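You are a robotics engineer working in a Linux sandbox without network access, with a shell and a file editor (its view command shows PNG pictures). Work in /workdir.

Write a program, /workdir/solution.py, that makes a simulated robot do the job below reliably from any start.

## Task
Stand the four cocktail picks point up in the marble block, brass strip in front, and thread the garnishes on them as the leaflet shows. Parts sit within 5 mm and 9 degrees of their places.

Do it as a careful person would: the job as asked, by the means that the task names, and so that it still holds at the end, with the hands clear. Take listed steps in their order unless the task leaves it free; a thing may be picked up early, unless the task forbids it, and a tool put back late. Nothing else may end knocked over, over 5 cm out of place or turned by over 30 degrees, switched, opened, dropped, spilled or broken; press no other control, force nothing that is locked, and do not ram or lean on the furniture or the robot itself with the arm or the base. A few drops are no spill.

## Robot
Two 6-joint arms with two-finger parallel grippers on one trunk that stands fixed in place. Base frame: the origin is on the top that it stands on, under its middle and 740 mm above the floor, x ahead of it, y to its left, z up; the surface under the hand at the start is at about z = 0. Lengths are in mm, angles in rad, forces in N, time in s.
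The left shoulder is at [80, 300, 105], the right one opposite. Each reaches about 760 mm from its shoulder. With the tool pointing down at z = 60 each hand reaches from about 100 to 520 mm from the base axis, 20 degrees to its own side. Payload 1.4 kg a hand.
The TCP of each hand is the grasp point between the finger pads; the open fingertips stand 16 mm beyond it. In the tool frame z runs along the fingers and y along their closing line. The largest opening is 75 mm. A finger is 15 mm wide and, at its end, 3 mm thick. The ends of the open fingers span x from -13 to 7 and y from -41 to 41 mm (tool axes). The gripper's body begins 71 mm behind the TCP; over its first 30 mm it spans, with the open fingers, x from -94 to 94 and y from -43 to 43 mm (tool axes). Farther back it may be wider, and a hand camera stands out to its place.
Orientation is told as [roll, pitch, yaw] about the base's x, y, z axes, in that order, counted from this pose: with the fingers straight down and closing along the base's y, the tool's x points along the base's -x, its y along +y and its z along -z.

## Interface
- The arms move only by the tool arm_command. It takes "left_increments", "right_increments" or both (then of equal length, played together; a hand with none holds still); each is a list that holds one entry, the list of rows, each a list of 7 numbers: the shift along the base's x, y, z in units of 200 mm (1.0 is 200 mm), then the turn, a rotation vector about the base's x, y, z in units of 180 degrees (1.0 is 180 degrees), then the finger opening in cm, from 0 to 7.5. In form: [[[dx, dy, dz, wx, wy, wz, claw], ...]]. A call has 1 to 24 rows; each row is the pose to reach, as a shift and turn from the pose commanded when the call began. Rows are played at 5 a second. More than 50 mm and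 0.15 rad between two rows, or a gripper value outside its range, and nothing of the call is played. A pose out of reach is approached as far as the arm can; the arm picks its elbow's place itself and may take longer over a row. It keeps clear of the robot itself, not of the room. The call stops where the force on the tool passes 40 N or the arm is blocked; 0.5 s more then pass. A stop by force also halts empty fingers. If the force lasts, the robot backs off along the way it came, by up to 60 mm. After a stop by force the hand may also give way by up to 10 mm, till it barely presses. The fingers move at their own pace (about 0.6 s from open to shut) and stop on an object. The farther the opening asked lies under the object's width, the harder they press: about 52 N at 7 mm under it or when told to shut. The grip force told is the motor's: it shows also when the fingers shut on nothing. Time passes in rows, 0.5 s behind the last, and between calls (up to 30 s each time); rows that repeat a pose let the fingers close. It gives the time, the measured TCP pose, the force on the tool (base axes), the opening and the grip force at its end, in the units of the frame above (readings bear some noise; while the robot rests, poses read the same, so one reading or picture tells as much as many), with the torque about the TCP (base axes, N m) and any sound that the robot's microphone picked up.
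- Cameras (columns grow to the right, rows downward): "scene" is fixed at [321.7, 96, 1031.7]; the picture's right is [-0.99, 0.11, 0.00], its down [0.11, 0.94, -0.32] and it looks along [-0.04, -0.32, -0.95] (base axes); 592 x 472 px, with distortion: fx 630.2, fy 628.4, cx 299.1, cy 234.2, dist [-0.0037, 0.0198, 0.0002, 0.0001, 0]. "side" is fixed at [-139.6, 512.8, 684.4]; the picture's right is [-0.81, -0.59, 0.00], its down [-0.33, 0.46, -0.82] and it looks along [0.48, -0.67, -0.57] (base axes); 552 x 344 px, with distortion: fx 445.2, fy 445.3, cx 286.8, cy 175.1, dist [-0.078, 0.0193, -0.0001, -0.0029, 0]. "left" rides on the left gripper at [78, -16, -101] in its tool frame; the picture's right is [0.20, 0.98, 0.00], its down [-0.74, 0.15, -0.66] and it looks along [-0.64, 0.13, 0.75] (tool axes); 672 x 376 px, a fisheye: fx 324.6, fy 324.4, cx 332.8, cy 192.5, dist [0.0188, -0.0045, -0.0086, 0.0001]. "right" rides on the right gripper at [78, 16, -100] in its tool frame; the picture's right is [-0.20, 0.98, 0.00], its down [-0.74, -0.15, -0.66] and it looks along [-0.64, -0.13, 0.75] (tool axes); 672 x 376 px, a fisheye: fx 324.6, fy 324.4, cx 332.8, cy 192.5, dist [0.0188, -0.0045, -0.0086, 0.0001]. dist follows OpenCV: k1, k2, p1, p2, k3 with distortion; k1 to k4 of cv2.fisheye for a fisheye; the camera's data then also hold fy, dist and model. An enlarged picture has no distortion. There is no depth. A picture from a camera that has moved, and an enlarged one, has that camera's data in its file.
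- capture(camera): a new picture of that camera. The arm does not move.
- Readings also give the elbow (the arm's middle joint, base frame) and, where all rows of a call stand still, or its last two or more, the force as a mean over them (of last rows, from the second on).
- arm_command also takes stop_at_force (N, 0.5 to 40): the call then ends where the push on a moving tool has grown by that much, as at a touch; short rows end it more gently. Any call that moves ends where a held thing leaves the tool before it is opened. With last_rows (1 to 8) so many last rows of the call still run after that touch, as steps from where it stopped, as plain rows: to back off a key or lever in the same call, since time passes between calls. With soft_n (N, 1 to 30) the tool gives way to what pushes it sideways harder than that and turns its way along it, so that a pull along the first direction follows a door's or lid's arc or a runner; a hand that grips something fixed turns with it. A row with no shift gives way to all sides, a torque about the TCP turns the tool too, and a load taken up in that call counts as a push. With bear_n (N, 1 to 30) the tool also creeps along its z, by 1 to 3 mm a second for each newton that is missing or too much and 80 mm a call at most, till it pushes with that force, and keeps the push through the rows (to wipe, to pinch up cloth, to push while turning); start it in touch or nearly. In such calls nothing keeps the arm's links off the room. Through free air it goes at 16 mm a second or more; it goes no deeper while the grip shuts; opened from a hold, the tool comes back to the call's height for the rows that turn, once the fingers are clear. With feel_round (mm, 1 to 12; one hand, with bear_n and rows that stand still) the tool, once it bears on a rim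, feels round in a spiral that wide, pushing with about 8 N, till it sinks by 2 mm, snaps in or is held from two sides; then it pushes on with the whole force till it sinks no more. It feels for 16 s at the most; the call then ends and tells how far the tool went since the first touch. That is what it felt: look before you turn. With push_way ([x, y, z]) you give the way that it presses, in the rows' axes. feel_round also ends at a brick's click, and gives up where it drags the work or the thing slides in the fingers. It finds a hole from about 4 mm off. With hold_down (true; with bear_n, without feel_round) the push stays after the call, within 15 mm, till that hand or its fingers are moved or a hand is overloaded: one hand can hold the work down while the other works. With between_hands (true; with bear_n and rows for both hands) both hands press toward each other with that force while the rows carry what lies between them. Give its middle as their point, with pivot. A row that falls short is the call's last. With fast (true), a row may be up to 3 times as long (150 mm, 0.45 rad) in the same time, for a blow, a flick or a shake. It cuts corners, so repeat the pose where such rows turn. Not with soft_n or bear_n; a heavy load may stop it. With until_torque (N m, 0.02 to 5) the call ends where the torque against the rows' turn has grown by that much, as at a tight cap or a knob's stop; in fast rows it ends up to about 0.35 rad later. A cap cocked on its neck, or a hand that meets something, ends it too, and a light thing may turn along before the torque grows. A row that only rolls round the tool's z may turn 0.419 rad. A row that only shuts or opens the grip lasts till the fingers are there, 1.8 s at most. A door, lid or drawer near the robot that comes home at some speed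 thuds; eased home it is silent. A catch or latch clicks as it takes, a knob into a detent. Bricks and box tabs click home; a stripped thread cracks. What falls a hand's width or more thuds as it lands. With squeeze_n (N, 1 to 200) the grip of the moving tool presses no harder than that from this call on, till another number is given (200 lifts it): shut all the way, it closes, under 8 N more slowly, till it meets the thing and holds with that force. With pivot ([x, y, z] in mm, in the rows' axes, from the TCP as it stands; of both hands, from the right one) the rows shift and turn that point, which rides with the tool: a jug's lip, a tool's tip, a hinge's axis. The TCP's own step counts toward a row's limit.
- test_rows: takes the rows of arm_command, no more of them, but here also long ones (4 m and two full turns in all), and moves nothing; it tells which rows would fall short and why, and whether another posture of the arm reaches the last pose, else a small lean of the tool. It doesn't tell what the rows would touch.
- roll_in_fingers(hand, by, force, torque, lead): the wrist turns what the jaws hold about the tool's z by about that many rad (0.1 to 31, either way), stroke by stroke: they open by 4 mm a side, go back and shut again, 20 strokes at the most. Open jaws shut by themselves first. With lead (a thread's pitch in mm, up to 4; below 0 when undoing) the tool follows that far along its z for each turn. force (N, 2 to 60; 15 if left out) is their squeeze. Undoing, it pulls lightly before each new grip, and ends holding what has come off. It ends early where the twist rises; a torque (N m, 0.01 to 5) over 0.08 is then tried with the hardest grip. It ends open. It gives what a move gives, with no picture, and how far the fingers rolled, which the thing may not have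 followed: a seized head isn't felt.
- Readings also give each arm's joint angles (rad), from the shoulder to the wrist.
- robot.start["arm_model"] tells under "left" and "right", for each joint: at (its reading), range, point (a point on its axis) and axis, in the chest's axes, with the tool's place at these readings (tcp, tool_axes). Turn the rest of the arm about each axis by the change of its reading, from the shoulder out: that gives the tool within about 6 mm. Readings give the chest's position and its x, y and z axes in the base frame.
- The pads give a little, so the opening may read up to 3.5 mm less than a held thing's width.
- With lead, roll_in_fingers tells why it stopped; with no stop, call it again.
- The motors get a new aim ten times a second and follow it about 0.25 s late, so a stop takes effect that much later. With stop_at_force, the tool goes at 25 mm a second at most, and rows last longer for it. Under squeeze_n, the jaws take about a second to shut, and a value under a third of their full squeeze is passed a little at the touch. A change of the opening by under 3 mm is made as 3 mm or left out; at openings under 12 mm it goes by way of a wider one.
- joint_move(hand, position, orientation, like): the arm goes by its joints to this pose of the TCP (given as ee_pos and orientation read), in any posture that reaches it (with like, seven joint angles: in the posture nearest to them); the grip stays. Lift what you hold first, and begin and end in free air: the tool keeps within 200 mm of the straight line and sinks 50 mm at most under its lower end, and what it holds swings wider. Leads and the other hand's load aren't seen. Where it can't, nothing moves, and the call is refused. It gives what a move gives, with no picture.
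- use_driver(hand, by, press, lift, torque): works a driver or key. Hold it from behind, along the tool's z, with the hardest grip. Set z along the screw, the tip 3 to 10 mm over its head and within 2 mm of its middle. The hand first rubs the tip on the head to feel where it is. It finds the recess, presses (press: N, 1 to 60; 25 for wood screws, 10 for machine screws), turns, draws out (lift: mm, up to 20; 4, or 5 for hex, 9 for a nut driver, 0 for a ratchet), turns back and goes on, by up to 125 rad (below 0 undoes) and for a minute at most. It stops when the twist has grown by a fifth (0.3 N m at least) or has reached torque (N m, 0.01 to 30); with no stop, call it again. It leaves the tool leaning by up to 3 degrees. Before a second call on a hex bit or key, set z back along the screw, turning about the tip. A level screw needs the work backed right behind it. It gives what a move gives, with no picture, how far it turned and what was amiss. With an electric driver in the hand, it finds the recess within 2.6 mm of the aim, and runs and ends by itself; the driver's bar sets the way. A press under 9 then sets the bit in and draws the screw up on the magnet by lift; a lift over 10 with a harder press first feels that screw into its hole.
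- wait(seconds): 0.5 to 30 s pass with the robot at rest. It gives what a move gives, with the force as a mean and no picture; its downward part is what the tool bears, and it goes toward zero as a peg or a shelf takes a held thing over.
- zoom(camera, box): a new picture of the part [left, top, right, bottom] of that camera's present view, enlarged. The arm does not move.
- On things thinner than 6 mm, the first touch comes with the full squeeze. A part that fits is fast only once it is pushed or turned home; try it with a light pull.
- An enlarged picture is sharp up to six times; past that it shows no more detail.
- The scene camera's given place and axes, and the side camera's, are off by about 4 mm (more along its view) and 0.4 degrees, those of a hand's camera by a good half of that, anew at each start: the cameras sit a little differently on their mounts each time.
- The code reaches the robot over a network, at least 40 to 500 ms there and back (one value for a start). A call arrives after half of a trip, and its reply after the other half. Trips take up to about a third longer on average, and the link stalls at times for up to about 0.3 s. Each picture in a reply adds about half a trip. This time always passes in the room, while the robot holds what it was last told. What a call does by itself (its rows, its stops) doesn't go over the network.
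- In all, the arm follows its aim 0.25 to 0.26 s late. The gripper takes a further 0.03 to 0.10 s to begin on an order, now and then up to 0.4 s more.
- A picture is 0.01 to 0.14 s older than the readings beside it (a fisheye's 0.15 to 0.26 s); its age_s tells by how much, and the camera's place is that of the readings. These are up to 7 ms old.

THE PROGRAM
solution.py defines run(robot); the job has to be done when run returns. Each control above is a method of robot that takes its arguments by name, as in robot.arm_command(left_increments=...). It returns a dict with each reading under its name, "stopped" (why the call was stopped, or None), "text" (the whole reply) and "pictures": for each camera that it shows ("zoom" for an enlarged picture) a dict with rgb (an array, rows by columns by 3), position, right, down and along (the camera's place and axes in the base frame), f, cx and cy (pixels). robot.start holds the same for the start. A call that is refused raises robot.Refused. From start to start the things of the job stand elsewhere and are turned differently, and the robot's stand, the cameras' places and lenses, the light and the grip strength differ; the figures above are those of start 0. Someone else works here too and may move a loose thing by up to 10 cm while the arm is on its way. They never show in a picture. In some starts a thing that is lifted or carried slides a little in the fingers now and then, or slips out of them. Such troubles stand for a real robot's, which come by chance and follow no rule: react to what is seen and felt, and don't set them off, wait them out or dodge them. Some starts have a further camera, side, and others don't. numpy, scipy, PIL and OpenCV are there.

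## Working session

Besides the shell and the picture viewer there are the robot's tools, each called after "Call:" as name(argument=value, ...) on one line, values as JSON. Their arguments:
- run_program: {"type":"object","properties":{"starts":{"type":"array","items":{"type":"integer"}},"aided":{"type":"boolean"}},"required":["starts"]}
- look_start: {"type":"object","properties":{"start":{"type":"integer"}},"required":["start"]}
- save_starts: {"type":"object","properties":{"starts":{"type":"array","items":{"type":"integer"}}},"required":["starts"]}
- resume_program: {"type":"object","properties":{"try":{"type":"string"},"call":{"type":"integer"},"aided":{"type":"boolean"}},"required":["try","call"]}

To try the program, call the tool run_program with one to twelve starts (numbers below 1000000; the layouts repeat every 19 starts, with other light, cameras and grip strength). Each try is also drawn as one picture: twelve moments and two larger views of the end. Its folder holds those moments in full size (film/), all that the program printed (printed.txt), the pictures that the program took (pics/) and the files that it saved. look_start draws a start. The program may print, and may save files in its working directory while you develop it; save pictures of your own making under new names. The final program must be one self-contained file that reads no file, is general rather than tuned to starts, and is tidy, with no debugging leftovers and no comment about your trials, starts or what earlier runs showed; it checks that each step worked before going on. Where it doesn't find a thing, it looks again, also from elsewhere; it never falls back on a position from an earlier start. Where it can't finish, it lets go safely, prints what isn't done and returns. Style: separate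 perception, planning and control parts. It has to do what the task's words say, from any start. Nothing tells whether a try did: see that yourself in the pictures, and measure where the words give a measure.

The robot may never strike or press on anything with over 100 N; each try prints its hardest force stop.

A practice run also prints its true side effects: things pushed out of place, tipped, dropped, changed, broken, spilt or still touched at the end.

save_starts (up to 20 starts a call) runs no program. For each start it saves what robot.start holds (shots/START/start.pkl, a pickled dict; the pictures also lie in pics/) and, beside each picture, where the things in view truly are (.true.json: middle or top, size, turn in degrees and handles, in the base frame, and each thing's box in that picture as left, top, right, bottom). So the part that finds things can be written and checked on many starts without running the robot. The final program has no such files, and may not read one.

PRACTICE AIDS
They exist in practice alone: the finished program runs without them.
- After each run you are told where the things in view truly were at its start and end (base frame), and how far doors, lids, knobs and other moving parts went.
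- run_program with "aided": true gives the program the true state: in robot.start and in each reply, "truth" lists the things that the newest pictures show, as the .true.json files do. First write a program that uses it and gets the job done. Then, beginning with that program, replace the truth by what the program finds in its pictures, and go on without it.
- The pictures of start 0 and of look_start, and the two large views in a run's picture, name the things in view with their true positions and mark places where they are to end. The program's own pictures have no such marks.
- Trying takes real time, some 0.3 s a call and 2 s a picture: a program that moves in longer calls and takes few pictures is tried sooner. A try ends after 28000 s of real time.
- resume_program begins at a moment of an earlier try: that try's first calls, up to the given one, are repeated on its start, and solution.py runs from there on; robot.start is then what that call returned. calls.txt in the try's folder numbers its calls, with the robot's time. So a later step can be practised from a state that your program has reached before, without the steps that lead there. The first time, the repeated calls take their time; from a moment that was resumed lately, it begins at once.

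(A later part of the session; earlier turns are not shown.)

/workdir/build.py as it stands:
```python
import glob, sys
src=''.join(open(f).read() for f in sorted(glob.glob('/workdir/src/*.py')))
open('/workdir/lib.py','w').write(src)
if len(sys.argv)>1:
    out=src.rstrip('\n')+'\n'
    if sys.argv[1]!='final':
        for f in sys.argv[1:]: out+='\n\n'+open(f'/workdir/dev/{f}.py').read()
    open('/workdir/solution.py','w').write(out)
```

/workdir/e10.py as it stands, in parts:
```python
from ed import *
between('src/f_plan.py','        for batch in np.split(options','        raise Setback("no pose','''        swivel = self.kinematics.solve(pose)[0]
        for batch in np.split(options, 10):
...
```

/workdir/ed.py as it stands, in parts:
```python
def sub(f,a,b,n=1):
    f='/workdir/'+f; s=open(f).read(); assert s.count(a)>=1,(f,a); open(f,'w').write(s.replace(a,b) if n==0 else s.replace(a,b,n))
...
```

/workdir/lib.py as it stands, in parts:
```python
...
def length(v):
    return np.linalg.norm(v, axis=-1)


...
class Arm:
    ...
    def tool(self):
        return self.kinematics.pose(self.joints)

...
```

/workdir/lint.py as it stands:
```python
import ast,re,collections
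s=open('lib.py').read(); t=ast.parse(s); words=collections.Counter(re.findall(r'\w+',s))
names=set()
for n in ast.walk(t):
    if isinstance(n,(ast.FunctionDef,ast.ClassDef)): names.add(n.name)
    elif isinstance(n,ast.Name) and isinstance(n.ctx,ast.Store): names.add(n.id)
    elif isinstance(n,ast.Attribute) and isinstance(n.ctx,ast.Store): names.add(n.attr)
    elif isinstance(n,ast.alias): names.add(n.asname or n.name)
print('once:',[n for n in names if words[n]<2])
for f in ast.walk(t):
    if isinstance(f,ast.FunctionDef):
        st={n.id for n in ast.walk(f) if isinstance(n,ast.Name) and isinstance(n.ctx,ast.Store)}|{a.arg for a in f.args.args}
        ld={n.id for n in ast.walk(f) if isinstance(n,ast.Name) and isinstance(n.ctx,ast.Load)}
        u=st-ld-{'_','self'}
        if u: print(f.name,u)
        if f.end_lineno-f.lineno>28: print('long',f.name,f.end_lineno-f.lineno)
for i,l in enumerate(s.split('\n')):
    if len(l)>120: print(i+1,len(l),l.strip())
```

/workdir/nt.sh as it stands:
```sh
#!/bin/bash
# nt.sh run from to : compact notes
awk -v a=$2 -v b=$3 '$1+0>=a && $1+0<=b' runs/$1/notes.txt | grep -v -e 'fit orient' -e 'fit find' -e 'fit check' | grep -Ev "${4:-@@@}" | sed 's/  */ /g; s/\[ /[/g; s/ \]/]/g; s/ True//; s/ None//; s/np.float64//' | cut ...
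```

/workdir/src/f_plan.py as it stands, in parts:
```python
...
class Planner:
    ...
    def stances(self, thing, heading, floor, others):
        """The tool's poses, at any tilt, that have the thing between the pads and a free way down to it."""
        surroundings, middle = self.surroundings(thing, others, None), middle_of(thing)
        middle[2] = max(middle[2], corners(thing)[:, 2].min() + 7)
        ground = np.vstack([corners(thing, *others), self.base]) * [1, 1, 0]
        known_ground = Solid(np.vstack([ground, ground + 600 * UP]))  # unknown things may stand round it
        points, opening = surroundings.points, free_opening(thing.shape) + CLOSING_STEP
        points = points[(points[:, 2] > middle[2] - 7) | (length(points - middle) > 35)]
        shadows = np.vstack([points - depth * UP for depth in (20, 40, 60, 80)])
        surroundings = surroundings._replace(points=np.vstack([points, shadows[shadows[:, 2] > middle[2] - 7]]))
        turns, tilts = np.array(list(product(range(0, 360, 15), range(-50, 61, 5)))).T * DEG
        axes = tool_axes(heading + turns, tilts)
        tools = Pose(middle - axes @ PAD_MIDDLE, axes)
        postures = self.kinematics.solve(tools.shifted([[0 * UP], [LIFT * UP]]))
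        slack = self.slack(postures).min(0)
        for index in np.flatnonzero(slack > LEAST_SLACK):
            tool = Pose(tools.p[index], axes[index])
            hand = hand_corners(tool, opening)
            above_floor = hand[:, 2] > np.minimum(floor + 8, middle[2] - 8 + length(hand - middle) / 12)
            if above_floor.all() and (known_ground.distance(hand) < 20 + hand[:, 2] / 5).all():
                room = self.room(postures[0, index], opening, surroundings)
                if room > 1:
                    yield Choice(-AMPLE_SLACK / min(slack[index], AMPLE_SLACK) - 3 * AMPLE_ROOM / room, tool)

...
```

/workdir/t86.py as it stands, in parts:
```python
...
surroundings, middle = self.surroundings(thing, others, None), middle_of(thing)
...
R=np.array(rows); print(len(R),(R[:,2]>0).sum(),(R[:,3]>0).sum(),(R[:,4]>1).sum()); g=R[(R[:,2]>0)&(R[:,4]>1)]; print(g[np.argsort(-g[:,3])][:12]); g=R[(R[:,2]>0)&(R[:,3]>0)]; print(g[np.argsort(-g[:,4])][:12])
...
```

View /workdir/v/a.png

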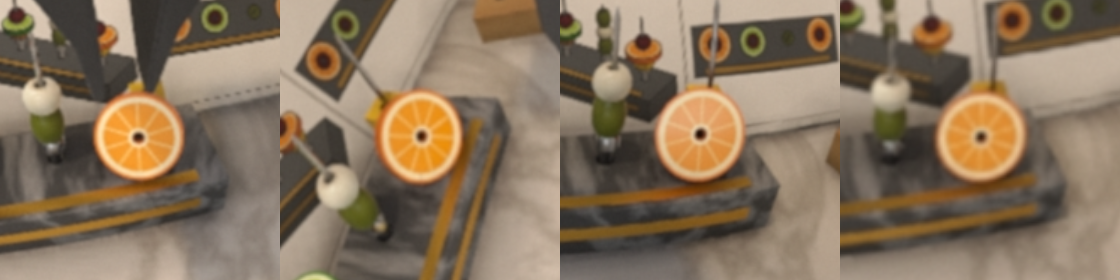

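```bash
cd /workdir && for f in runs/0[123]*/notes.txt; do grep -n "held thing le" $f | grep STOPPED | while IFS=: read n rest; do echo "$(echo $f | cut -d/ -f2) $(head -$n $f | grep '== TAKE' | tail -1 | cut -c1-45 | sed 's/  */ /g') >> $(sed -n "$((n+1)),$((n+3))p" $f | grep -v TEXT | head -1 | sed 's/  */ /g' | cut -c1-70)"; done; done; grep -l "left the fingers" runs/*/printed.txt | wc -l; grep -c "left the fingers" runs/02[4-9]*/printed.txt runs/03*/printed.txt | grep -v ':0'
```

```text
018_start101 94 == TAKE olive [186.4 48.9 1.9] tilt 29  >> 117 fingers (np.float64(18.0),) {'squeeze_n': 3} -> 17.9 4.6
018_start101 152 == TAKE pearl onion [243.4 -66.8 1.7] t >> 166 fingers (np.float64(19.0),) {'squeeze_n': 200} -> 18.7 58.7
018_start101 262 == TAKE pineapple cube [236.5 46.2 1.3 >> 278 fingers (np.float64(18.0),) {'squeeze_n': 200} -> 15.6 23.5
018_start101 319 == TAKE lime wheel [180.4 -63.5 1.8] ti >> 339 fingers (np.float64(41.0),) {'squeeze_n': 200} -> 41.1 1.3
018_start101 319 == TAKE lime wheel [180.4 -63.5 1.8] ti >> 345 fingers (np.float64(40.0),) {'squeeze_n': 200} -> 39.3 4.8
018_start101 319 == TAKE lime wheel [180.4 -63.5 1.8] ti >> 348 fingers (np.float64(40.0),) {'squeeze_n': 3} -> 40.0 2.7
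018_start34 263 == TAKE pineapple cube [ 270.1 -128.1  >> 278 fingers (np.float64(18.0),) {'squeeze_n': 200} -> 15.7 54.6
018_start34 319 == TAKE lime wheel [ 213.7 -237.5 4.2] >> 335 fingers (np.float64(40.0),) {'squeeze_n': 200} -> 38.9 5.1
018_start34 319 == TAKE lime wheel [ 213.7 -237.5 4.2] >> 338 fingers (np.float64(40.0),) {'squeeze_n': 200} -> 38.9 6.2
018_start34 376 == TAKE orange wheel [ 334.5 -141. 2. >> 397 fingers (np.float64(48.0),) {'squeeze_n': 200} -> 46.7 3.6
018_start34 376 == TAKE orange wheel [ 334.5 -141. 2. >> 406 fingers (np.float64(47.0),) {'squeeze_n': 2} -> 47.5 2.6
019_start101 38 == TAKE cherry [301.9 -39.6 0.8] tilt 29 >> 44 fingers (np.float64(20.5),) {'squeeze_n': 3} -> 20.3 7.4
019_start101 38 == TAKE cherry [301.9 -39.6 0.8] tilt 29 >> 47 fingers (np.float64(20.5),) {'squeeze_n': 3} -> 20.0 1.9
019_start101 101 == TAKE cherry [ 235.4 -121.3 1.2] til >> 130 fingers (np.float64(21.2),) {'squeeze_n': 1} -> 21.3 2.4
019_start101 101 == TAKE cherry [ 235.4 -121.3 1.2] til >> 134 fingers (np.float64(21.2),) {'squeeze_n': 1} -> 21.3 2.2
019_start101 137 == TAKE cherry [ 174.1 -175.5 2.7] til >> 152 fingers (np.float64(21.2),) {'squeeze_n': 3} -> 21.3 2.2
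019_start101 202 == TAKE olive [298.8 -99.7 1. ] tilt 29 >> 210 fingers (np.float64(17.8),) {'squeeze_n': 3} -> 16.9 9.0
019_start101 202 == TAKE olive [298.8 -99.7 1. ] tilt 29 >> 213 fingers (np.float64(17.8),) {'squeeze_n': 3} -> 16.4 12.7
019_start101 270 == TAKE lime wheel [180.2 -63.1 1.6] ti >> 289 fingers (np.float64(40.5),) {'squeeze_n': 3} -> 39.3 5.0
019_start101 270 == TAKE lime wheel [180.2 -63.1 1.6] ti >> 306 fingers (np.float64(40.5),) {'squeeze_n': 3} -> 40.6 2.2
019_start101 311 == TAKE orange wheel [300.6 33.7 0.9]  >> 326 fingers (np.float64(47.8),) {'squeeze_n': 1} -> 47.3 0.0
019_start202 138 == TAKE cherry [ 211.6 -245.2 0.3] til >> 148 fingers (np.float64(21.2),) {'squeeze_n': 3} -> 21.2 3.6
019_start202 138 == TAKE cherry [ 211.6 -245.2 0.3] til >> 153 fingers (np.float64(21.2),) {'squeeze_n': 3} -> 19.9 11.0
019_start202 138 == TAKE cherry [ 211.6 -245.2 0.3] til >> 165 fingers (np.float64(21.2),) {'squeeze_n': 3} -> 21.2 3.8
019_start202 138 == TAKE cherry [ 211.6 -245.2 0.3] til >> 169 fingers (np.float64(21.2),) {'squeeze_n': 3} -> 19.9 10.7
019_start202 170 == TAKE olive [188.1 -21.6 1.8] tilt 29 >> 177 fingers (np.float64(17.8),) {'squeeze_n': 1} -> 17.8 5.4
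019_start202 272 == TAKE pineapple cube [237.7 -16.6 1.4 >> 279 fingers (np.float64(18.5),) {'squeeze_n': 1} -> 15.8 46.6
019_start202 345 == TAKE orange wheel [303.3 -18.4 1.1]  >> 352 fingers (np.float64(47.8),) {'squeeze_n': 1} -> 47.9 0.5
019_start202 345 == TAKE orange wheel [303.3 -18.4 1.1]  >> 362 fingers (np.float64(47.8),) {'squeeze_n': 1} -> 47.9 0.7
019_start303 133 == TAKE cherry [ 171.8 -238.3 11.6] til >> 156 fingers (np.float64(21.2),) {'squeeze_n': 1} -> 21.2 3.5
019_start303 165 == TAKE olive [191.5 -15.4 11.7] tilt 29 >> 179 fingers (np.float64(18.5),) {'squeeze_n': 3} -> 18.6 2.2
019_start303 165 == TAKE olive [191.5 -15.4 11.7] tilt 29 >> 195 fingers (np.float64(18.5),) {'squeeze_n': 3} -> 18.7 1.8
019_start303 198 == TAKE olive [ 298. -166.8 10.1] tilt >> 214 fingers (np.float64(17.8),) {'squeeze_n': 1} -> 16.6 10.9
019_start303 297 == TAKE lime wheel [ 181.8 -126.9 11.2] >> 308 fingers (np.float64(40.5),) {'squeeze_n': 1} -> 40.6 1.5
019_start303 297 == TAKE lime wheel [ 181.8 -126.9 11.2] >> 313 fingers (np.float64(40.5),) {'squeeze_n': 1} -> 40.5 2.0
019_start303 297 == TAKE lime wheel [ 181.8 -126.9 11.2] >> 319 fingers (np.float64(40.5),) {'squeeze_n': 1} -> 40.5 2.1
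019_start303 297 == TAKE lime wheel [ 181.8 -126.9 11.2] >> 325 fingers (np.float64(40.5),) {'squeeze_n': 1} -> 40.5 1.6
019_start303 297 == TAKE lime wheel [ 181.8 -126.9 11.2] >> 329 fingers (np.float64(40.5),) {'squeeze_n': 1} -> 40.4 2.2
019_start404 108 == TAKE cherry [ 208.2 -348.1 6.2] til >> 116 fingers (np.float64(20.5),) {'squeeze_n': 3} -> 19.4 12.3
019_start404 108 == TAKE cherry [ 208.2 -348.1 6.2] til >> 119 fingers (np.float64(20.5),) {'squeeze_n': 3} -> 20.4 0.1
019_start404 241 == TAKE pineapple cube [ 253.3 -122.1  >> 259 fingers (np.float64(17.8),) {'squeeze_n': 1} -> 18.0 0.4
019_start404 274 == TAKE lime wheel [ 205.2 -235.7 7.4] >> 281 fingers (np.float64(39.8),) {'squeeze_n': 3} -> 37.9 10.0
019_start404 274 == TAKE lime wheel [ 205.2 -235.7 7.4] >> 287 fingers (np.float64(39.8),) {'squeeze_n': 3} -> 37.9 9.7
019_start404 274 == TAKE lime wheel [ 205.2 -235.7 7.4] >> 293 fingers (np.float64(39.8),) {'squeeze_n': 3} -> 37.9 9.7
019_start404 274 == TAKE lime wheel [ 205.2 -235.7 7.4] >> 295 fingers (np.float64(39.8),) {'squeeze_n': 3} -> 37.9 9.1
019_start404 274 == TAKE lime wheel [ 205.2 -235.7 7.4] >> 299 fingers (np.float64(39.8),) {'squeeze_n': 3} -> 39.6 0.9
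019_start505 105 == TAKE cherry [ 222.4 -236.3 2.2] til >> 120 fingers (np.float64(21.2),) {'squeeze_n': 1} -> 21.3 4.8
019_start505 105 == TAKE cherry [ 222.4 -236.3 2.2] til >> 122 fingers (np.float64(21.2),) {'squeeze_n': 1} -> 21.3 5.2
019_start505 139 == TAKE olive [234.8 -11.8 2. ] tilt 29 >> 149 fingers (np.float64(18.5),) {'squeeze_n': 3} -> 18.6 2.3
019_start505 139 == TAKE olive [234.8 -11.8 2. ] tilt 29 >> 170 fingers (np.float64(18.5),) {'squeeze_n': 3} -> 18.6 1.5
019_start505 171 == TAKE olive [ 347.1 -160.4 0.6] tilt >> 188 fingers (np.float64(17.8),) {'squeeze_n': 1} -> 16.2 9.9
019_start505 171 == TAKE olive [ 347.1 -160.4 0.6] tilt >> 194 fingers (np.float64(17.8),) {'squeeze_n': 1} -> 18.0 1.2
019_start505 203 == TAKE pearl onion [ 291.8 -127.3 1.4 >> 219 fingers (np.float64(18.8),) {'squeeze_n': 3} -> 18.3 46.4
019_start505 203 == TAKE pearl onion [ 291.8 -127.3 1.4 >> 221 fingers (np.float64(18.8),) {'squeeze_n': 3} -> 18.9 8.5
019_start505 203 == TAKE pearl onion [ 291.8 -127.3 1.4 >> 225 fingers (np.float64(18.8),) {'squeeze_n': 3} -> 18.3 46.5
019_start505 203 == TAKE pearl onion [ 291.8 -127.3 1.4 >> 231 fingers (np.float64(18.8),) {'squeeze_n': 3} -> 18.9 9.1
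019_start505 203 == TAKE pearl onion [ 291.8 -127.3 1.4 >> 235 fingers (np.float64(18.8),) {'squeeze_n': 3} -> 18.9 8.3
019_start606 38 == TAKE cherry [ 305.1 -102.4 7.6] tilt >> 55 fingers (np.float64(21.2),) {'squeeze_n': 3} -> 21.3 1.2
019_start606 105 == TAKE cherry [ 235.3 -181.5 8.9] til >> 115 fingers (np.float64(20.5),) {'squeeze_n': 3} -> 19.4 11.6
019_start606 105 == TAKE cherry [ 235.3 -181.5 8.9] til >> 120 fingers (np.float64(20.5),) {'squeeze_n': 3} -> 19.4 11.3
019_start606 105 == TAKE cherry [ 235.3 -181.5 8.9] til >> 124 fingers (np.float64(20.5),) {'squeeze_n': 3} -> 19.4 10.9
019_start606 105 == TAKE cherry [ 235.3 -181.5 8.9] til >> 128 fingers (np.float64(20.5),) {'squeeze_n': 3} -> 19.4 11.8
019_start606 169 == TAKE olive [193. -9.8 8.6] tilt 29 >> 186 fingers (np.float64(18.5),) {'squeeze_n': 1} -> 18.7 1.9
019_start606 169 == TAKE olive [193. -9.8 8.6] tilt 29 >> 196 fingers (np.float64(18.5),) {'squeeze_n': 1} -> 18.6 2.2
019_start606 169 == TAKE olive [193. -9.8 8.6] tilt 29 >> 200 fingers (np.float64(18.5),) {'squeeze_n': 1} -> 18.7 1.8
019_start606 235 == TAKE pearl onion [ 245.6 -127. 8.2 >> 243 fingers (np.float64(18.8),) {'squeeze_n': 1} -> 18.4 51.4
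019_start606 235 == TAKE pearl onion [ 245.6 -127. 8.2 >> 251 fingers (np.float64(18.8),) {'squeeze_n': 1} -> 18.4 51.9
019_start606 235 == TAKE pearl onion [ 245.6 -127. 8.2 >> 255 fingers (np.float64(18.8),) {'squeeze_n': 1} -> 18.4 52.2
019_start606 235 == TAKE pearl onion [ 245.6 -127. 8.2 >> 259 fingers (np.float64(18.8),) {'squeeze_n': 1} -> 18.4 51.7
019_start606 235 == TAKE pearl onion [ 245.6 -127. 8.2 >> 263 fingers (np.float64(18.8),) {'squeeze_n': 1} -> 18.4 51.8
019_start606 235 == TAKE pearl onion [ 245.6 -127. 8.2 >> 267 fingers (np.float64(18.8),) {'squeeze_n': 1} -> 18.4 52.0
022_start1003 38 == TAKE orange wheel [ 333.8 -141.2 2.9 >> 48 STOPPED stopped in row 2 (right hand): the held thing left the tool
022_start1003 38 == TAKE orange wheel [ 333.8 -141.2 2.9 >> 50 STOPPED stopped in row 2 (right hand): the held thing left the tool
022_start1003 38 == TAKE orange wheel [ 333.8 -141.2 2.9 >> 56 STOPPED stopped in row 2 (right hand): the held thing left the tool
022_start1003 38 == TAKE orange wheel [ 333.8 -141.2 2.9 >> 58 STOPPED stopped in row 2 (right hand): the held thing left the tool
022_start1003 38 == TAKE orange wheel [ 333.8 -141.2 2.9 >> 64 STOPPED stopped in row 2 (right hand): the held thing left the tool
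022_start1003 38 == TAKE orange wheel [ 333.8 -141.2 2.9 >> 66 STOPPED stopped in row 2 (right hand): the held thing left the tool
022_start1003 38 == TAKE orange wheel [ 333.8 -141.2 2.9 >> 70 STOPPED stopped in row 2 (right hand): the held thing left the tool
022_start1003 38 == TAKE orange wheel [ 333.8 -141.2 2.9 >> 72 STOPPED stopped in row 2 (right hand): the held thing left the tool
022_start1003 38 == TAKE orange wheel [ 333.8 -141.2 2.9 >> 76 STOPPED stopped in row 2 (right hand): the held thing left the tool
022_start1003 38 == TAKE orange wheel [ 333.8 -141.2 2.9 >> 80 STOPPED stopped in row 2 (right hand): the held thing left the tool
022_start1003 38 == TAKE orange wheel [ 333.8 -141.2 2.9 >> 84 STOPPED stopped in row 2 (right hand): the held thing left the tool
022_start1003 38 == TAKE orange wheel [ 333.8 -141.2 2.9 >> 86 STOPPED stopped in row 2 (right hand): the held thing left the tool
022_start1003 38 == TAKE orange wheel [ 333.8 -141.2 2.9 >> 88 STOPPED stopped in row 2 (right hand): the held thing left the tool
022_start1003 38 == TAKE orange wheel [ 333.8 -141.2 2.9 >> 92 STOPPED stopped in row 2 (right hand): the held thing left the tool
022_start1003 38 == TAKE orange wheel [ 333.8 -141.2 2.9 >> 94 STOPPED stopped in row 2 (right hand): the held thing left the tool
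022_start1003 38 == TAKE orange wheel [ 333.8 -141.2 2.9 >> 98 STOPPED stopped in row 2 (right hand): the held thing left the tool
022_start1003 38 == TAKE orange wheel [ 333.8 -141.2 2.9 >> 100 STOPPED stopped in row 2 (right hand): the held thing left the too
022_start1003 38 == TAKE orange wheel [ 333.8 -141.2 2.9 >> 104 STOPPED stopped in row 2 (right hand): the held thing left the too
022_start1003 38 == TAKE orange wheel [ 333.8 -141.2 2.9 >> 106 STOPPED stopped in row 2 (right hand): the held thing left the too
022_start1003 38 == TAKE orange wheel [ 333.8 -141.2 2.9 >> 110 STOPPED stopped in row 2 (right hand): the held thing left the too
022_start1003 38 == TAKE orange wheel [ 333.8 -141.2 2.9 >> 112 STOPPED stopped in row 2 (right hand): the held thing left the too
022_start1003 38 == TAKE orange wheel [ 333.8 -141.2 2.9 >> 116 STOPPED stopped in row 2 (right hand): the held thing left the too
022_start1003 38 == TAKE orange wheel [ 333.8 -141.2 2.9 >> 120 STOPPED stopped in row 2 (right hand): the held thing left the too
022_start1003 38 == TAKE orange wheel [ 333.8 -141.2 2.9 >> 124 STOPPED stopped in row 2 (right hand): the held thing left the too
022_start1003 38 == TAKE orange wheel [ 333.8 -141.2 2.9 >> 126 STOPPED stopped in row 2 (right hand): the held thing left the too
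022_start1003 38 == TAKE orange wheel [ 333.8 -141.2 2.9 >> 128 STOPPED stopped in row 2 (right hand): the held thing left the too
022_start1003 38 == TAKE orange wheel [ 333.8 -141.2 2.9 >> 132 STOPPED stopped in row 2 (right hand): the held thing left the too
022_start1003 38 == TAKE orange wheel [ 333.8 -141.2 2.9 >> 136 STOPPED stopped in row 2 (right hand): the held thing left the too
022_start1003 38 == TAKE orange wheel [ 333.8 -141.2 2.9 >> 138 STOPPED stopped in row 2 (right hand): the held thing left the too
022_start1003 38 == TAKE orange wheel [ 333.8 -141.2 2.9 >> 142 STOPPED stopped in row 2 (right hand): the held thing left the too
022_start1003 38 == TAKE orange wheel [ 333.8 -141.2 2.9 >> 145 == TAKE lime wheel [ 213.3 -237.7 4.2] tilt 29 heading -7
022_start1003 421 == TAKE olive [ 331.5 -274. 2.9] tilt >> 450 STOPPED stopped in row 2 (right hand): the held thing left the too
022_start1003 421 == TAKE olive [ 331.5 -274. 2.9] tilt >> 456 STOPPED stopped in row 2 (right hand): the held thing left the too
022_start1003 421 == TAKE olive [ 331.5 -274. 2.9] tilt >> 460 STOPPED stopped in row 2 (right hand): the held thing left the too
022_start1003 421 == TAKE olive [ 331.5 -274. 2.9] tilt >> 464 STOPPED stopped in row 2 (right hand): the held thing left the too
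022_start1003 421 == TAKE olive [ 331.5 -274. 2.9] tilt >> 467 == TAKE pearl onion [ 276.1 -241.1 3.4] tilt 29 heading 15
022_start1007 38 == TAKE orange wheel [328.7 -19.1 2.1] t >> 51 STOPPED stopped in row 2 (right hand): the held thing left the tool
022_start1007 38 == TAKE orange wheel [328.7 -19.1 2.1] t >> 55 STOPPED stopped in row 2 (right hand): the held thing left the tool
022_start1007 38 == TAKE orange wheel [328.7 -19.1 2.1] t >> 57 STOPPED stopped in row 2 (right hand): the held thing left the tool
022_start1007 38 == TAKE orange wheel [328.7 -19.1 2.1] t >> 59 STOPPED stopped in row 2 (right hand): the held thing left the tool
022_start1007 38 == TAKE orange wheel [328.7 -19.1 2.1] t >> 61 STOPPED stopped in row 2 (right hand): the held thing left the tool
022_start1007 38 == TAKE orange wheel [328.7 -19.1 2.1] t >> 63 STOPPED stopped in row 2 (right hand): the held thing left the tool
022_start1007 38 == TAKE orange wheel [328.7 -19.1 2.1] t >> 65 STOPPED stopped in row 2 (right hand): the held thing left the tool
022_start1007 38 == TAKE orange wheel [328.7 -19.1 2.1] t >> 67 STOPPED stopped in row 2 (right hand): the held thing left the tool
022_start1007 38 == TAKE orange wheel [328.7 -19.1 2.1] t >> 69 STOPPED stopped in row 2 (right hand): the held thing left the tool
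022_start1007 38 == TAKE orange wheel [328.7 -19.1 2.1] t >> 71 STOPPED stopped in row 2 (right hand): the held thing left the tool
022_start1007 38 == TAKE orange wheel [328.7 -19.1 2.1] t >> 73 STOPPED stopped in row 2 (right hand): the held thing left the tool
022_start1007 38 == TAKE orange wheel [328.7 -19.1 2.1] t >> 75 STOPPED stopped in row 2 (right hand): the held thing left the tool
022_start1007 38 == TAKE orange wheel [328.7 -19.1 2.1] t >> 77 STOPPED stopped in row 2 (right hand): the held thing left the tool
022_start1007 38 == TAKE orange wheel [328.7 -19.1 2.1] t >> 79 STOPPED stopped in row 2 (right hand): the held thing left the tool
< truncated lines 122-138 >
... >> 123 STOPPED stopped in row 2 (right hand): the held thing left the too
022_start1007 38 == TAKE orange wheel [328.7 -19.1 2.1] t >> 125 STOPPED stopped in row 2 (right hand): the held thing left the too
022_start1007 38 == TAKE orange wheel [328.7 -19.1 2.1] t >> 127 STOPPED stopped in row 2 (right hand): the held thing left the too
022_start1007 38 == TAKE orange wheel [328.7 -19.1 2.1] t >> 129 STOPPED stopped in row 2 (right hand): the held thing left the too
022_start1007 38 == TAKE orange wheel [328.7 -19.1 2.1] t >> 131 STOPPED stopped in row 2 (right hand): the held thing left the too
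022_start1007 38 == TAKE orange wheel [328.7 -19.1 2.1] t >> 133 STOPPED stopped in row 2 (right hand): the held thing left the too
022_start1007 38 == TAKE orange wheel [328.7 -19.1 2.1] t >> 135 STOPPED stopped in row 2 (right hand): the held thing left the too
022_start1007 38 == TAKE orange wheel [328.7 -19.1 2.1] t >> 137 STOPPED stopped in row 2 (right hand): the held thing left the too
022_start1007 38 == TAKE orange wheel [328.7 -19.1 2.1] t >> 139 STOPPED stopped in row 2 (right hand): the held thing left the too
022_start1007 38 == TAKE orange wheel [328.7 -19.1 2.1] t >> 141 STOPPED stopped in row 2 (right hand): the held thing left the too
022_start1007 38 == TAKE orange wheel [328.7 -19.1 2.1] t >> 143 STOPPED stopped in row 2 (right hand): the held thing left the too
022_start1007 38 == TAKE orange wheel [328.7 -19.1 2.1] t >> 145 STOPPED stopped in row 2 (right hand): the held thing left the too
022_start1007 38 == TAKE orange wheel [328.7 -19.1 2.1] t >> 146 == TAKE lime wheel [ 217.2 -125.4 3.2] tilt 29 heading 37
022_start1007 366 == TAKE cherry [336.1 -91.8 1.8] tilt 2 >> 405 == TAKE olive [213.7 -13.3 3.8] tilt 29 heading 75
022_start1007 405 == TAKE olive [213.7 -13.3 3.8] tilt 29 >> 419 STOPPED stopped in row 2 (right hand): the held thing left the too
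022_start1007 405 == TAKE olive [213.7 -13.3 3.8] tilt 29 >> 423 STOPPED stopped in row 2 (right hand): the held thing left the too
022_start1007 405 == TAKE olive [213.7 -13.3 3.8] tilt 29 >> 425 STOPPED stopped in row 2 (right hand): the held thing left the too
022_start1007 405 == TAKE olive [213.7 -13.3 3.8] tilt 29 >> 427 STOPPED stopped in row 2 (right hand): the held thing left the too
022_start1007 405 == TAKE olive [213.7 -13.3 3.8] tilt 29 >> 437 STOPPED stopped in row 2 (right hand): the held thing left the too
022_start1007 405 == TAKE olive [213.7 -13.3 3.8] tilt 29 >> 439 STOPPED stopped in row 2 (right hand): the held thing left the too
022_start1007 405 == TAKE olive [213.7 -13.3 3.8] tilt 29 >> 444 == TAKE pearl onion [ 280. -123.6 2.6] tilt 29 heading 37
022_start1007 482 == TAKE pineapple cube [263.7 -12. 2.7 >> 521 glide 1 True [261.9 -13. 149. ] err [ 1.1 -1. -0.2] F [-2.4, -2.6,
022_start101 38 == TAKE orange wheel [300. 32.9 1.1] t >> 50 STOPPED stopped in row 2 (right hand): the held thing left the tool
022_start101 38 == TAKE orange wheel [300. 32.9 1.1] t >> 52 STOPPED stopped in row 2 (right hand): the held thing left the tool
022_start101 38 == TAKE orange wheel [300. 32.9 1.1] t >> 60 STOPPED stopped in row 2 (right hand): the held thing left the tool
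022_start101 38 == TAKE orange wheel [300. 32.9 1.1] t >> 145 == TAKE lime wheel [180. -63.9 1.9] tilt 29 heading 30
022_start101 145 == TAKE lime wheel [180. -63.9 1.9] ti >> 161 STOPPED stopped in row 2 (right hand): the held thing left the too
022_start101 145 == TAKE lime wheel [180. -63.9 1.9] ti >> 163 STOPPED stopped in row 2 (right hand): the held thing left the too
022_start101 145 == TAKE lime wheel [180. -63.9 1.9] ti >> 165 STOPPED stopped in row 2 (right hand): the held thing left the too
022_start101 145 == TAKE lime wheel [180. -63.9 1.9] ti >> 167 STOPPED stopped in row 2 (right hand): the held thing left the too
022_start101 145 == TAKE lime wheel [180. -63.9 1.9] ti >> 254 == TAKE orange wheel [ 289.2 -173. 1.6] tilt 29 heading 37
022_start101 493 == TAKE pineapple cube [235.7 45.5 1.5 >> 532 glide 1 True [236. 46.3 149. ] err [ 3.4 -1.4 5. ] F [-0.5, -2.6, 
022_start1020 38 == TAKE orange wheel [273.9 25.2 2.3] t >> 48 STOPPED stopped in row 2 (right hand): the held thing left the tool
022_start1020 38 == TAKE orange wheel [273.9 25.2 2.3] t >> 52 STOPPED stopped in row 2 (right hand): the held thing left the tool
022_start1020 38 == TAKE orange wheel [273.9 25.2 2.3] t >> 56 STOPPED stopped in row 2 (right hand): the held thing left the tool
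022_start1020 38 == TAKE orange wheel [273.9 25.2 2.3] t >> 60 STOPPED stopped in row 2 (right hand): the held thing left the tool
022_start1020 38 == TAKE orange wheel [273.9 25.2 2.3] t >> 145 == TAKE lime wheel [150.1 -66.9 3.5] tilt 29 heading 22
022_start1020 362 == TAKE cherry [272.5 -47.9 2.2] tilt 2 >> 376 STOPPED stopped in row 2 (right hand): the held thing left the too
022_start1020 362 == TAKE cherry [272.5 -47.9 2.2] tilt 2 >> 378 STOPPED stopped in row 2 (right hand): the held thing left the too
022_start1020 362 == TAKE cherry [272.5 -47.9 2.2] tilt 2 >> 382 STOPPED stopped in row 2 (right hand): the held thing left the too
022_start1020 362 == TAKE cherry [272.5 -47.9 2.2] tilt 2 >> 386 STOPPED stopped in row 2 (right hand): the held thing left the too
022_start1020 362 == TAKE cherry [272.5 -47.9 2.2] tilt 2 >> 388 STOPPED stopped in row 2 (right hand): the held thing left the too
022_start1020 362 == TAKE cherry [272.5 -47.9 2.2] tilt 2 >> 392 STOPPED stopped in row 2 (right hand): the held thing left the too
022_start1020 362 == TAKE cherry [272.5 -47.9 2.2] tilt 2 >> 396 STOPPED stopped in row 2 (right hand): the held thing left the too
022_start1020 362 == TAKE cherry [272.5 -47.9 2.2] tilt 2 >> 400 STOPPED stopped in row 2 (right hand): the held thing left the too
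022_start1020 362 == TAKE cherry [272.5 -47.9 2.2] tilt 2 >> 401 == TAKE olive [160.1 45. 3.7] tilt 29 heading 75
022_start606 146 == TAKE lime wheel [ 183.1 -121.4 7.8] >> 159 STOPPED stopped in row 2 (right hand): the held thing left the too
022_start606 146 == TAKE lime wheel [ 183.1 -121.4 7.8] >> 161 STOPPED stopped in row 2 (right hand): the held thing left the too
022_start606 146 == TAKE lime wheel [ 183.1 -121.4 7.8] >> 163 STOPPED stopped in row 2 (right hand): the held thing left the too
022_start606 146 == TAKE lime wheel [ 183.1 -121.4 7.8] >> 256 == TAKE orange wheel [ 287. -234.7 7.6] tilt 29 heading 22
022_start606 256 == TAKE orange wheel [ 287. -234.7 7. >> 271 STOPPED stopped in row 2 (right hand): the held thing left the too
022_start606 256 == TAKE orange wheel [ 287. -234.7 7. >> 273 STOPPED stopped in row 2 (right hand): the held thing left the too
022_start606 256 == TAKE orange wheel [ 287. -234.7 7. >> 275 STOPPED stopped in row 2 (right hand): the held thing left the too
022_start606 256 == TAKE orange wheel [ 287. -234.7 7. >> 277 STOPPED stopped in row 2 (right hand): the held thing left the too
022_start606 256 == TAKE orange wheel [ 287. -234.7 7. >> 279 STOPPED stopped in row 2 (right hand): the held thing left the too
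022_start606 256 == TAKE orange wheel [ 287. -234.7 7. >> 281 STOPPED stopped in row 2 (right hand): the held thing left the too
022_start606 256 == TAKE orange wheel [ 287. -234.7 7. >> 283 STOPPED stopped in row 2 (right hand): the held thing left the too
022_start606 256 == TAKE orange wheel [ 287. -234.7 7. >> 285 STOPPED stopped in row 2 (right hand): the held thing left the too
022_start606 256 == TAKE orange wheel [ 287. -234.7 7. >> 287 STOPPED stopped in row 2 (right hand): the held thing left the too
022_start606 256 == TAKE orange wheel [ 287. -234.7 7. >> 289 STOPPED stopped in row 2 (right hand): the held thing left the too
022_start606 256 == TAKE orange wheel [ 287. -234.7 7. >> 291 STOPPED stopped in row 2 (right hand): the held thing left the too
022_start606 256 == TAKE orange wheel [ 287. -234.7 7. >> 293 STOPPED stopped in row 2 (right hand): the held thing left the too
022_start606 256 == TAKE orange wheel [ 287. -234.7 7. >> 295 STOPPED stopped in row 2 (right hand): the held thing left the too
022_start606 256 == TAKE orange wheel [ 287. -234.7 7. >> 297 STOPPED stopped in row 2 (right hand): the held thing left the too
022_start606 256 == TAKE orange wheel [ 287. -234.7 7. >> 299 STOPPED stopped in row 2 (right hand): the held thing left the too
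022_start606 256 == TAKE orange wheel [ 287. -234.7 7. >> 301 STOPPED stopped in row 2 (right hand): the held thing left the too
022_start606 256 == TAKE orange wheel [ 287. -234.7 7. >> 303 STOPPED stopped in row 2 (right hand): the held thing left the too
022_start606 256 == TAKE orange wheel [ 287. -234.7 7. >> 305 STOPPED stopped in row 2 (right hand): the held thing left the too
022_start606 256 == TAKE orange wheel [ 287. -234.7 7. >> 307 STOPPED stopped in row 2 (right hand): the held thing left the too
022_start606 256 == TAKE orange wheel [ 287. -234.7 7. >> 309 STOPPED stopped in row 2 (right hand): the held thing left the too
022_start606 256 == TAKE orange wheel [ 287. -234.7 7. >> 311 STOPPED stopped in row 2 (right hand): the held thing left the too
022_start606 256 == TAKE orange wheel [ 287. -234.7 7. >> 313 STOPPED stopped in row 2 (right hand): the held thing left the too
022_start606 256 == TAKE orange wheel [ 287. -234.7 7. >> 315 STOPPED stopped in row 2 (right hand): the held thing left the too
022_start606 256 == TAKE orange wheel [ 287. -234.7 7. >> 317 STOPPED stopped in row 2 (right hand): the held thing left the too
022_start606 256 == TAKE orange wheel [ 287. -234.7 7. >> 319 STOPPED stopped in row 2 (right hand): the held thing left the too
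022_start606 256 == TAKE orange wheel [ 287. -234.7 7. >> 321 STOPPED stopped in row 2 (right hand): the held thing left the too
022_start606 256 == TAKE orange wheel [ 287. -234.7 7. >> 323 STOPPED stopped in row 2 (right hand): the held thing left the too
022_start606 256 == TAKE orange wheel [ 287. -234.7 7. >> 325 STOPPED stopped in row 2 (right hand): the held thing left the too
022_start606 256 == TAKE orange wheel [ 287. -234.7 7. >> 327 STOPPED stopped in row 2 (right hand): the held thing left the too
022_start606 256 == TAKE orange wheel [ 287. -234.7 7. >> 329 STOPPED stopped in row 2 (right hand): the held thing left the too
022_start606 256 == TAKE orange wheel [ 287. -234.7 7. >> 331 STOPPED stopped in row 2 (right hand): the held thing left the too
022_start606 256 == TAKE orange wheel [ 287. -234.7 7. >> 333 STOPPED stopped in row 2 (right hand): the held thing left the too
022_start606 256 == TAKE orange wheel [ 287. -234.7 7. >> 335 STOPPED stopped in row 2 (right hand): the held thing left the too
022_start606 256 == TAKE orange wheel [ 287. -234.7 7. >> 337 STOPPED stopped in row 2 (right hand): the held thing left the too
022_start606 256 == TAKE orange wheel [ 287. -234.7 7. >> 339 STOPPED stopped in row 2 (right hand): the held thing left the too
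022_start606 256 == TAKE orange wheel [ 287. -234.7 7. >> 341 STOPPED stopped in row 2 (right hand): the held thing left the too
022_start606 256 == TAKE orange wheel [ 287. -234.7 7. >> 343 STOPPED stopped in row 2 (right hand): the held thing left the too
022_start606 256 == TAKE orange wheel [ 287. -234.7 7. >> 345 STOPPED stopped in row 2 (right hand): the held thing left the too
022_start606 256 == TAKE orange wheel [ 287. -234.7 7. >> 347 STOPPED stopped in row 2 (right hand): the held thing left the too
022_start606 256 == TAKE orange wheel [ 287. -234.7 7. >> 349 STOPPED stopped in row 2 (right hand): the held thing left the too
022_start606 256 == TAKE orange wheel [ 287. -234.7 7. >> 351 STOPPED stopped in row 2 (right hand): the held thing left the too
022_start606 256 == TAKE orange wheel [ 287. -234.7 7. >> 353 STOPPED stopped in row 2 (right hand): the held thing left the too
022_start606 256 == TAKE orange wheel [ 287. -234.7 7. >> 355 STOPPED stopped in row 2 (right hand): the held thing left the too
022_start606 256 == TAKE orange wheel [ 287. -234.7 7. >> 357 STOPPED stopped in row 2 (right hand): the held thing left the too
022_start606 256 == TAKE orange wheel [ 287. -234.7 7. >> 359 STOPPED stopped in row 2 (right hand): the held thing left the too
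022_start606 256 == TAKE orange wheel [ 287. -234.7 7. >> 361 STOPPED stopped in row 2 (right hand): the held thing left the too
022_start606 256 == TAKE orange wheel [ 287. -234.7 7. >> 363 STOPPED stopped in row 2 (right hand): the held thing left the too
022_start606 256 == TAKE orange wheel [ 287. -234.7 7. >> 365 STOPPED stopped in row 2 (right hand): the held thing left the too
022_start606 256 == TAKE orange wheel [ 287. -234.7 7. >> 367 STOPPED stopped in row 2 (right hand): the held thing left the too
022_start606 256 == TAKE orange wheel [ 287. -234.7 7. >> 368 == TAKE cherry [ 305. -102.5 7.6] tilt 29 heading 37
022_start606 368 == TAKE cherry [ 305. -102.5 7.6] til >> 389 STOPPED stopped in row 2 (right hand): the held thing left the too
022_start606 368 == TAKE cherry [ 305. -102.5 7.6] til >> 399 STOPPED stopped in row 2 (right hand): the held thing left the too
022_start606 368 == TAKE cherry [ 305. -102.5 7.6] til >> 406 == TAKE olive [193.1 -9.9 8.8] tilt 29 heading 67
022_start606 448 == TAKE pearl onion [ 245.7 -127.1 8.  >> 464 STOPPED stopped in row 2 (right hand): the held thing left the too
022_start606 448 == TAKE pearl onion [ 245.7 -127.1 8.  >> 466 STOPPED stopped in row 2 (right hand): the held thing left the too
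022_start606 448 == TAKE pearl onion [ 245.7 -127.1 8.  >> 487 == TAKE pineapple cube [242.7 -14.6 8.6] tilt 29 heading 84
025_start1105 364 == TAKE orange wheel [313. -35.7 1.1]  >> 387 dip 1 None 113.71802357477424 err [ -0.9 -0.4 -10.8] F [-3.8, -2.6
027_start1121 295 == TAKE lime wheel [ 216.8 -125.9 5.6] >> 306 glide 1 False [ 216.6 -126.3 147.7] err [-0.9 -0.8 -1.8] F [0.3, -
029_start1122 509 == TAKE orange wheel [ 270.1 -161.5 1. >> 520 glide 1 False [ 270.2 -161.3 146.9] err [ 1.7 0.6 -30.1] F [2.1, 0
033_start1128 459 == TAKE orange wheel [255.4 43.5 1.7]  >> 497 dip 1 None 116.03144015036085 err [ 1.4 0.7 -13.6] F [2.0, 2.0, 1.
033_start1129 1244 == TAKE cherry [ 294.5 -129.2 -1.6] ti >> 1259 glide 1 False [ 240.8 -336.4 26.7] err [-1.5 -0.6 -1.7] F [-0.4, 
034_start1137 285 == TAKE orange wheel [299. -29.5 3.6]  >> 297 glide 1 False [298. -28.9 147.5] err [ 0.2 -0.3 -1.6] F [1.6, 2.4,
034_start1137 494 == TAKE orange wheel [ 404.4 -256.6 0. >> 507 glide 1 False [ 403.9 -256. 27.2] err [0.2 0.1 1.2] F [0.6, 0.2, -
11
runs/029_start1114/printed.txt:3
runs/029_start1115/printed.txt:1
runs/029_start1116/printed.txt:2
runs/029_start1118/printed.txt:3
runs/029_start1119/printed.txt:3
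runs/029_start1122/printed.txt:4
runs/031_start183422/printed.txt:1
runs/031_start455755/printed.txt:1
runs/031_start990210/printed.txt:3
runs/033_start1128/printed.txt:1
runs/034_start1137/printed.txt:2
```

```bash
cd /workdir && ./nt.sh 034_start1137 285 298; echo; ./nt.sh 034_start1137 494 510; echo; ./nt.sh 034_start1137 561 600 "fit observe"
```

```text
285 fit remeasu pineapple cube 0.85 [472. -247.5 50.9] d [0.4 0.9 -0.7] lean [1. 0.6]
285 == TAKE orange wheel [299. -29.5 3.6] tilt 29 heading 37
286 glide 1 [470.1 -248.2 148.8] err [-0.3 -0. -1.1] F [-3.8, 0.6, -1.1] op 33.4
288 travel 1 [297.8 -30.4 50.2] err [-0.7 -1.5 -1.] F [-0.2, 0.3, 1.3] op 60.5
289 fit remeasu orange wheel 0.90 [298.9 -28.7 4.] d [0.4 0.7 0.4] lean [0.1 -0.]
290 glide 1 [297.7 -29.6 10.6] err [-1.5 0.1 -3.] F [0.6, -0.1, 0.7] op 60.5
291 fit remeasu orange wheel 0.90 [298.8 -28.7 4.2] d [-0.1 0. 0.2] lean [0.2 -0.2]
293 settle 2 [297.6 -29.7 5.8] err [-0.4 0.5 -0.2] F [-0.3, -0.1, 0.7] op 60.5
295 fingers (0,) {} -> 47.7 2.2
296 glide 1 [298.3 -28.2 32.2] err [-0.7 -0.3 -1.4] F [0.7, 1.9, -2.1] op 47.7
296 == PUT orange wheel heading 4
297 STOPPED stopped in row 9 (right hand): the held thing left the tool; the commanded pose is now the measured one
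297 TEXT stopped in row 9 (right hand): the held thing left the tool; the commanded pose is now the measured one
297 glide 1 False [298. -28.9 147.5] err [0.2 -0.3 -1.6] F [1.6, 2.4, 1.0] op 37.4
297 SETBACK the arm was stopped on its way up

494 == INSPECT orange wheel [404.5 -256.6 4.2] lean 1 toward 0
494 == TAKE orange wheel [404.4 -256.6 0.2] tilt 31 heading 2
496 travel 1 [403. -256.6 46.8] err [-0.3 -2.3 -0.5] F [0.1, -0.3, 2.1] op 60.7
497 fit remeasu orange wheel 0.90 [404. -256.5 -0.7] d [-0.5 0.2 -0.9] lean [1. -0.]
498 glide 1 [402.5 -256.5 5.9] err [-0.8 -1.4 -0.9] F [0.2, -0.6, 1.7] op 60.7
499 fit remeasu orange wheel 0.90 [403.9 -256.5 -0.8] d [-0. -0.1 -0.1] lean [0.8 0.]
504 settle 5 [402.5 -256.6 0.8] err [0.6 0.5 0.6] F [0.4, 0.1, 1.1] op 60.7
506 fingers (0,) {} -> 48.2 1.5
507 STOPPED stopped in row 4 (right hand): the held thing left the tool; the commanded pose is now the measured one
507 TEXT stopped in row 4 (right hand): the held thing left the tool; the commanded pose is now the measured one
507 glide 1 False [403.9 -256. 27.2] err [0.2 0.1 1.2] F [0.6, 0.2, -1.7] op 33.0
509 fingers ((59.7),) {} -> 59.8 0.1
509 SETBACK the part is no longer in the fingers
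510 glide 1 [403.1 -255.9 149.2] err [-0.4 -0.1 -1.6] F [-3.5, -0.1, -2.0] op 59.8

561 == INSPECT orange wheel [405.3 -255.7 2.6] lean 0 toward 50
561 == TAKE orange wheel [405.3 -255.8 -1.4] tilt 35 heading 1
563 travel 1 [403.8 -255.8 45.2] err [-1.2 2.3 0.1] F [0.1, 0.7, 1.0] op 60.7
564 fit remeasu orange wheel 0.90 [405. -255.4 -1.1] d [-0.3 0.4 0.3] lean [0.3 0.2]
565 glide 1 [403.5 -255.4 5.5] err [-0.5 -0.7 -0.2] F [-0.5, 0.8, 1.6] op 60.7
566 fit remeasu orange wheel 0.89 [404.8 -255.2 -1.] d [-0.2 0.2 0.1] lean [0.4 0.2]
576 settle 10 False [403.3 -255.2 0.6] err [-0.8 -0.3 -0.8] F [-2.8, 0.1, -0.4] op 60.7
578 fingers (0,) {} -> 46.4 3.0
579 glide 1 [404.8 -255.6 27.] err [-1. -0.1 -1.1] F [-0.2, 0.8, -2.8] op 46.4
579 == PUT orange wheel heading -4
580 glide 1 [403.8 -255.8 148.6] err [0.3 0.1 -2.7] F [-1.6, -0.3, -1.8] op 46.4
581 travel 1 [471.6 -248.6 156.2] err [-0.4 -3. -1.4] F [-2.0, -0.6, -2.5] op 46.4
583 SEAT offset [-0.8 0.6 0.5] miss [-1.4 -3.9 28.9] held [0.9 0.7 13.8] -35.8
584 glide 1 [471.8 -247.1 138.4] err [-0.5 -1.8 0.3] F [2.4, -0.1, 0.9] op 46.4
587 settle 3 [471.8 -247.1 126.4] err [-0.7 0.2 10.3] F [2.5, -0.4, 0.9] op 46.4
589 SEAT offset [-0.9 0.7 0.9] miss [-0.9 0.1 10.] held [1.1 0.7 13.5] -35.9
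589 settle 0 [471.6 -247. 126.9] err [-0.9 0.1 10.] F [2.5, -0.4, 0.9] op 46.4
590 dip 1 116.94440776615895 err [-0.5 0.3 -10.8] F [-0.4, 0.7, 0.3] op 46.4
592 SEAT offset [-1. 0.5 0.3] miss [0. 0.3 -10.1] held [1.1 0.7 13.5] -35.8
593 glide 1 [470.7 -248.1 75.] err [-1.3 1.2 -0.5] F [-0.2, 0.2, 1.1] op 46.4
595 fingers ((57.9),) {} -> 57.4 0.1
596 fit remeasu orange wheel 0.89 [472.2 -246.5 69.3] d [0.5 2.2 -0.9] lean [0.6 0.2]
596 == TAKE cherry [241.6 -76.8 4.5] tilt 29 heading 52
597 glide 1 [468.4 -247.5 149.2] err [1.2 0.1 -1.8] F [-3.9, -0.3, -1.8] op 57.4
599 travel 1 [240.6 -78. 53.4] err [-0.9 0.1 -0.5] F [-1.1, 0.6, 1.6] op 36.3
600 fit remeasu cherry 0.97 [242.2 -77.2 4.5] d [0.1 -0.8 -0.] lean [-0. -0.]
```

```bash
cd /workdir && python3 - <<'E'
from ed import sub
sub('src/f_plan.py', """            above_floor = hand[:, 2] > np.minimum(floor + 8, middle[2] - 8 + length(hand - middle) / 12)
""", """            from_closing_line = length(np.cross(hand - middle, tool.R[:, 1]))
            above_floor = hand[:, 2] > np.minimum(floor + 8, middle[2] - 7.5 + from_closing_line / 10)
""")
E
python3 build.py final && python3 t86.py | tail -4 && (timeout 550 python3 t73.py 0 > v/t73_0.txt & timeout 550 python3 t73.py 1 > v/t73_1.txt; wait; cat v/t73_?.txt | grep -o NONE | wc -l; cat v/t73_?.txt | wc -l; cat v/t73_?.txt | grep -oE "lean[0-9]+" | tr '\n' ' ')
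```

```text
10
[ 338.16 -420.98   34.32] 99
[ 381.25 -408.01   34.32] 64
[ 424.34 -395.05   34.32] 91
0
10
lean0 lean82 lean8 lean90 lean0 lean90 lean0 lean16 lean15 lean71 lean1 lean90 lean5 lean16 lean16 lean0 lean86 lean6 lean15 lean17 lean19 lean16 lean0 lean87 lean2 lean16 lean90 lean0 lean5 lean8 lean0 lean89 lean1 lean86 lean1 lean18 lean66 lean1 lean90 lean0 lean16 lean10 lean13 lean85 lean5 lean4 lean0 lean4 lean6 lean5 lean13 lean2 lean90 lean0 
```

```bash
cd /workdir && python3 build.py final && python3 lint.py; rm -rf src_035; cp -r src src_035; md5sum solution.py; grep -cE "truth|pickle|open\(|toss" solution.py; python3 - <<'E'
import random,os
used={int(d.split('start')[1].split('_')[0]) for d in os.listdir('runs') if 'start' in d}
random.seed(35); L=list(range(19)); random.shuffle(L)
S=[random.randrange(200,52000)*19+l for l in L]; assert not used&set(S); print(S[:10]); print(S[10:])
E
```

```text
once: ['__matmul__', 'run']
8fdb33caaad79c8e5b977485903bf28f  solution.py
0
[643940, 17825, 124166, 902432, 620509, 470188, 914076, 35203, 428317, 844407]
[621635, 68026, 32905, 295984, 408475, 101763, 199352, 428137, 208200]
```

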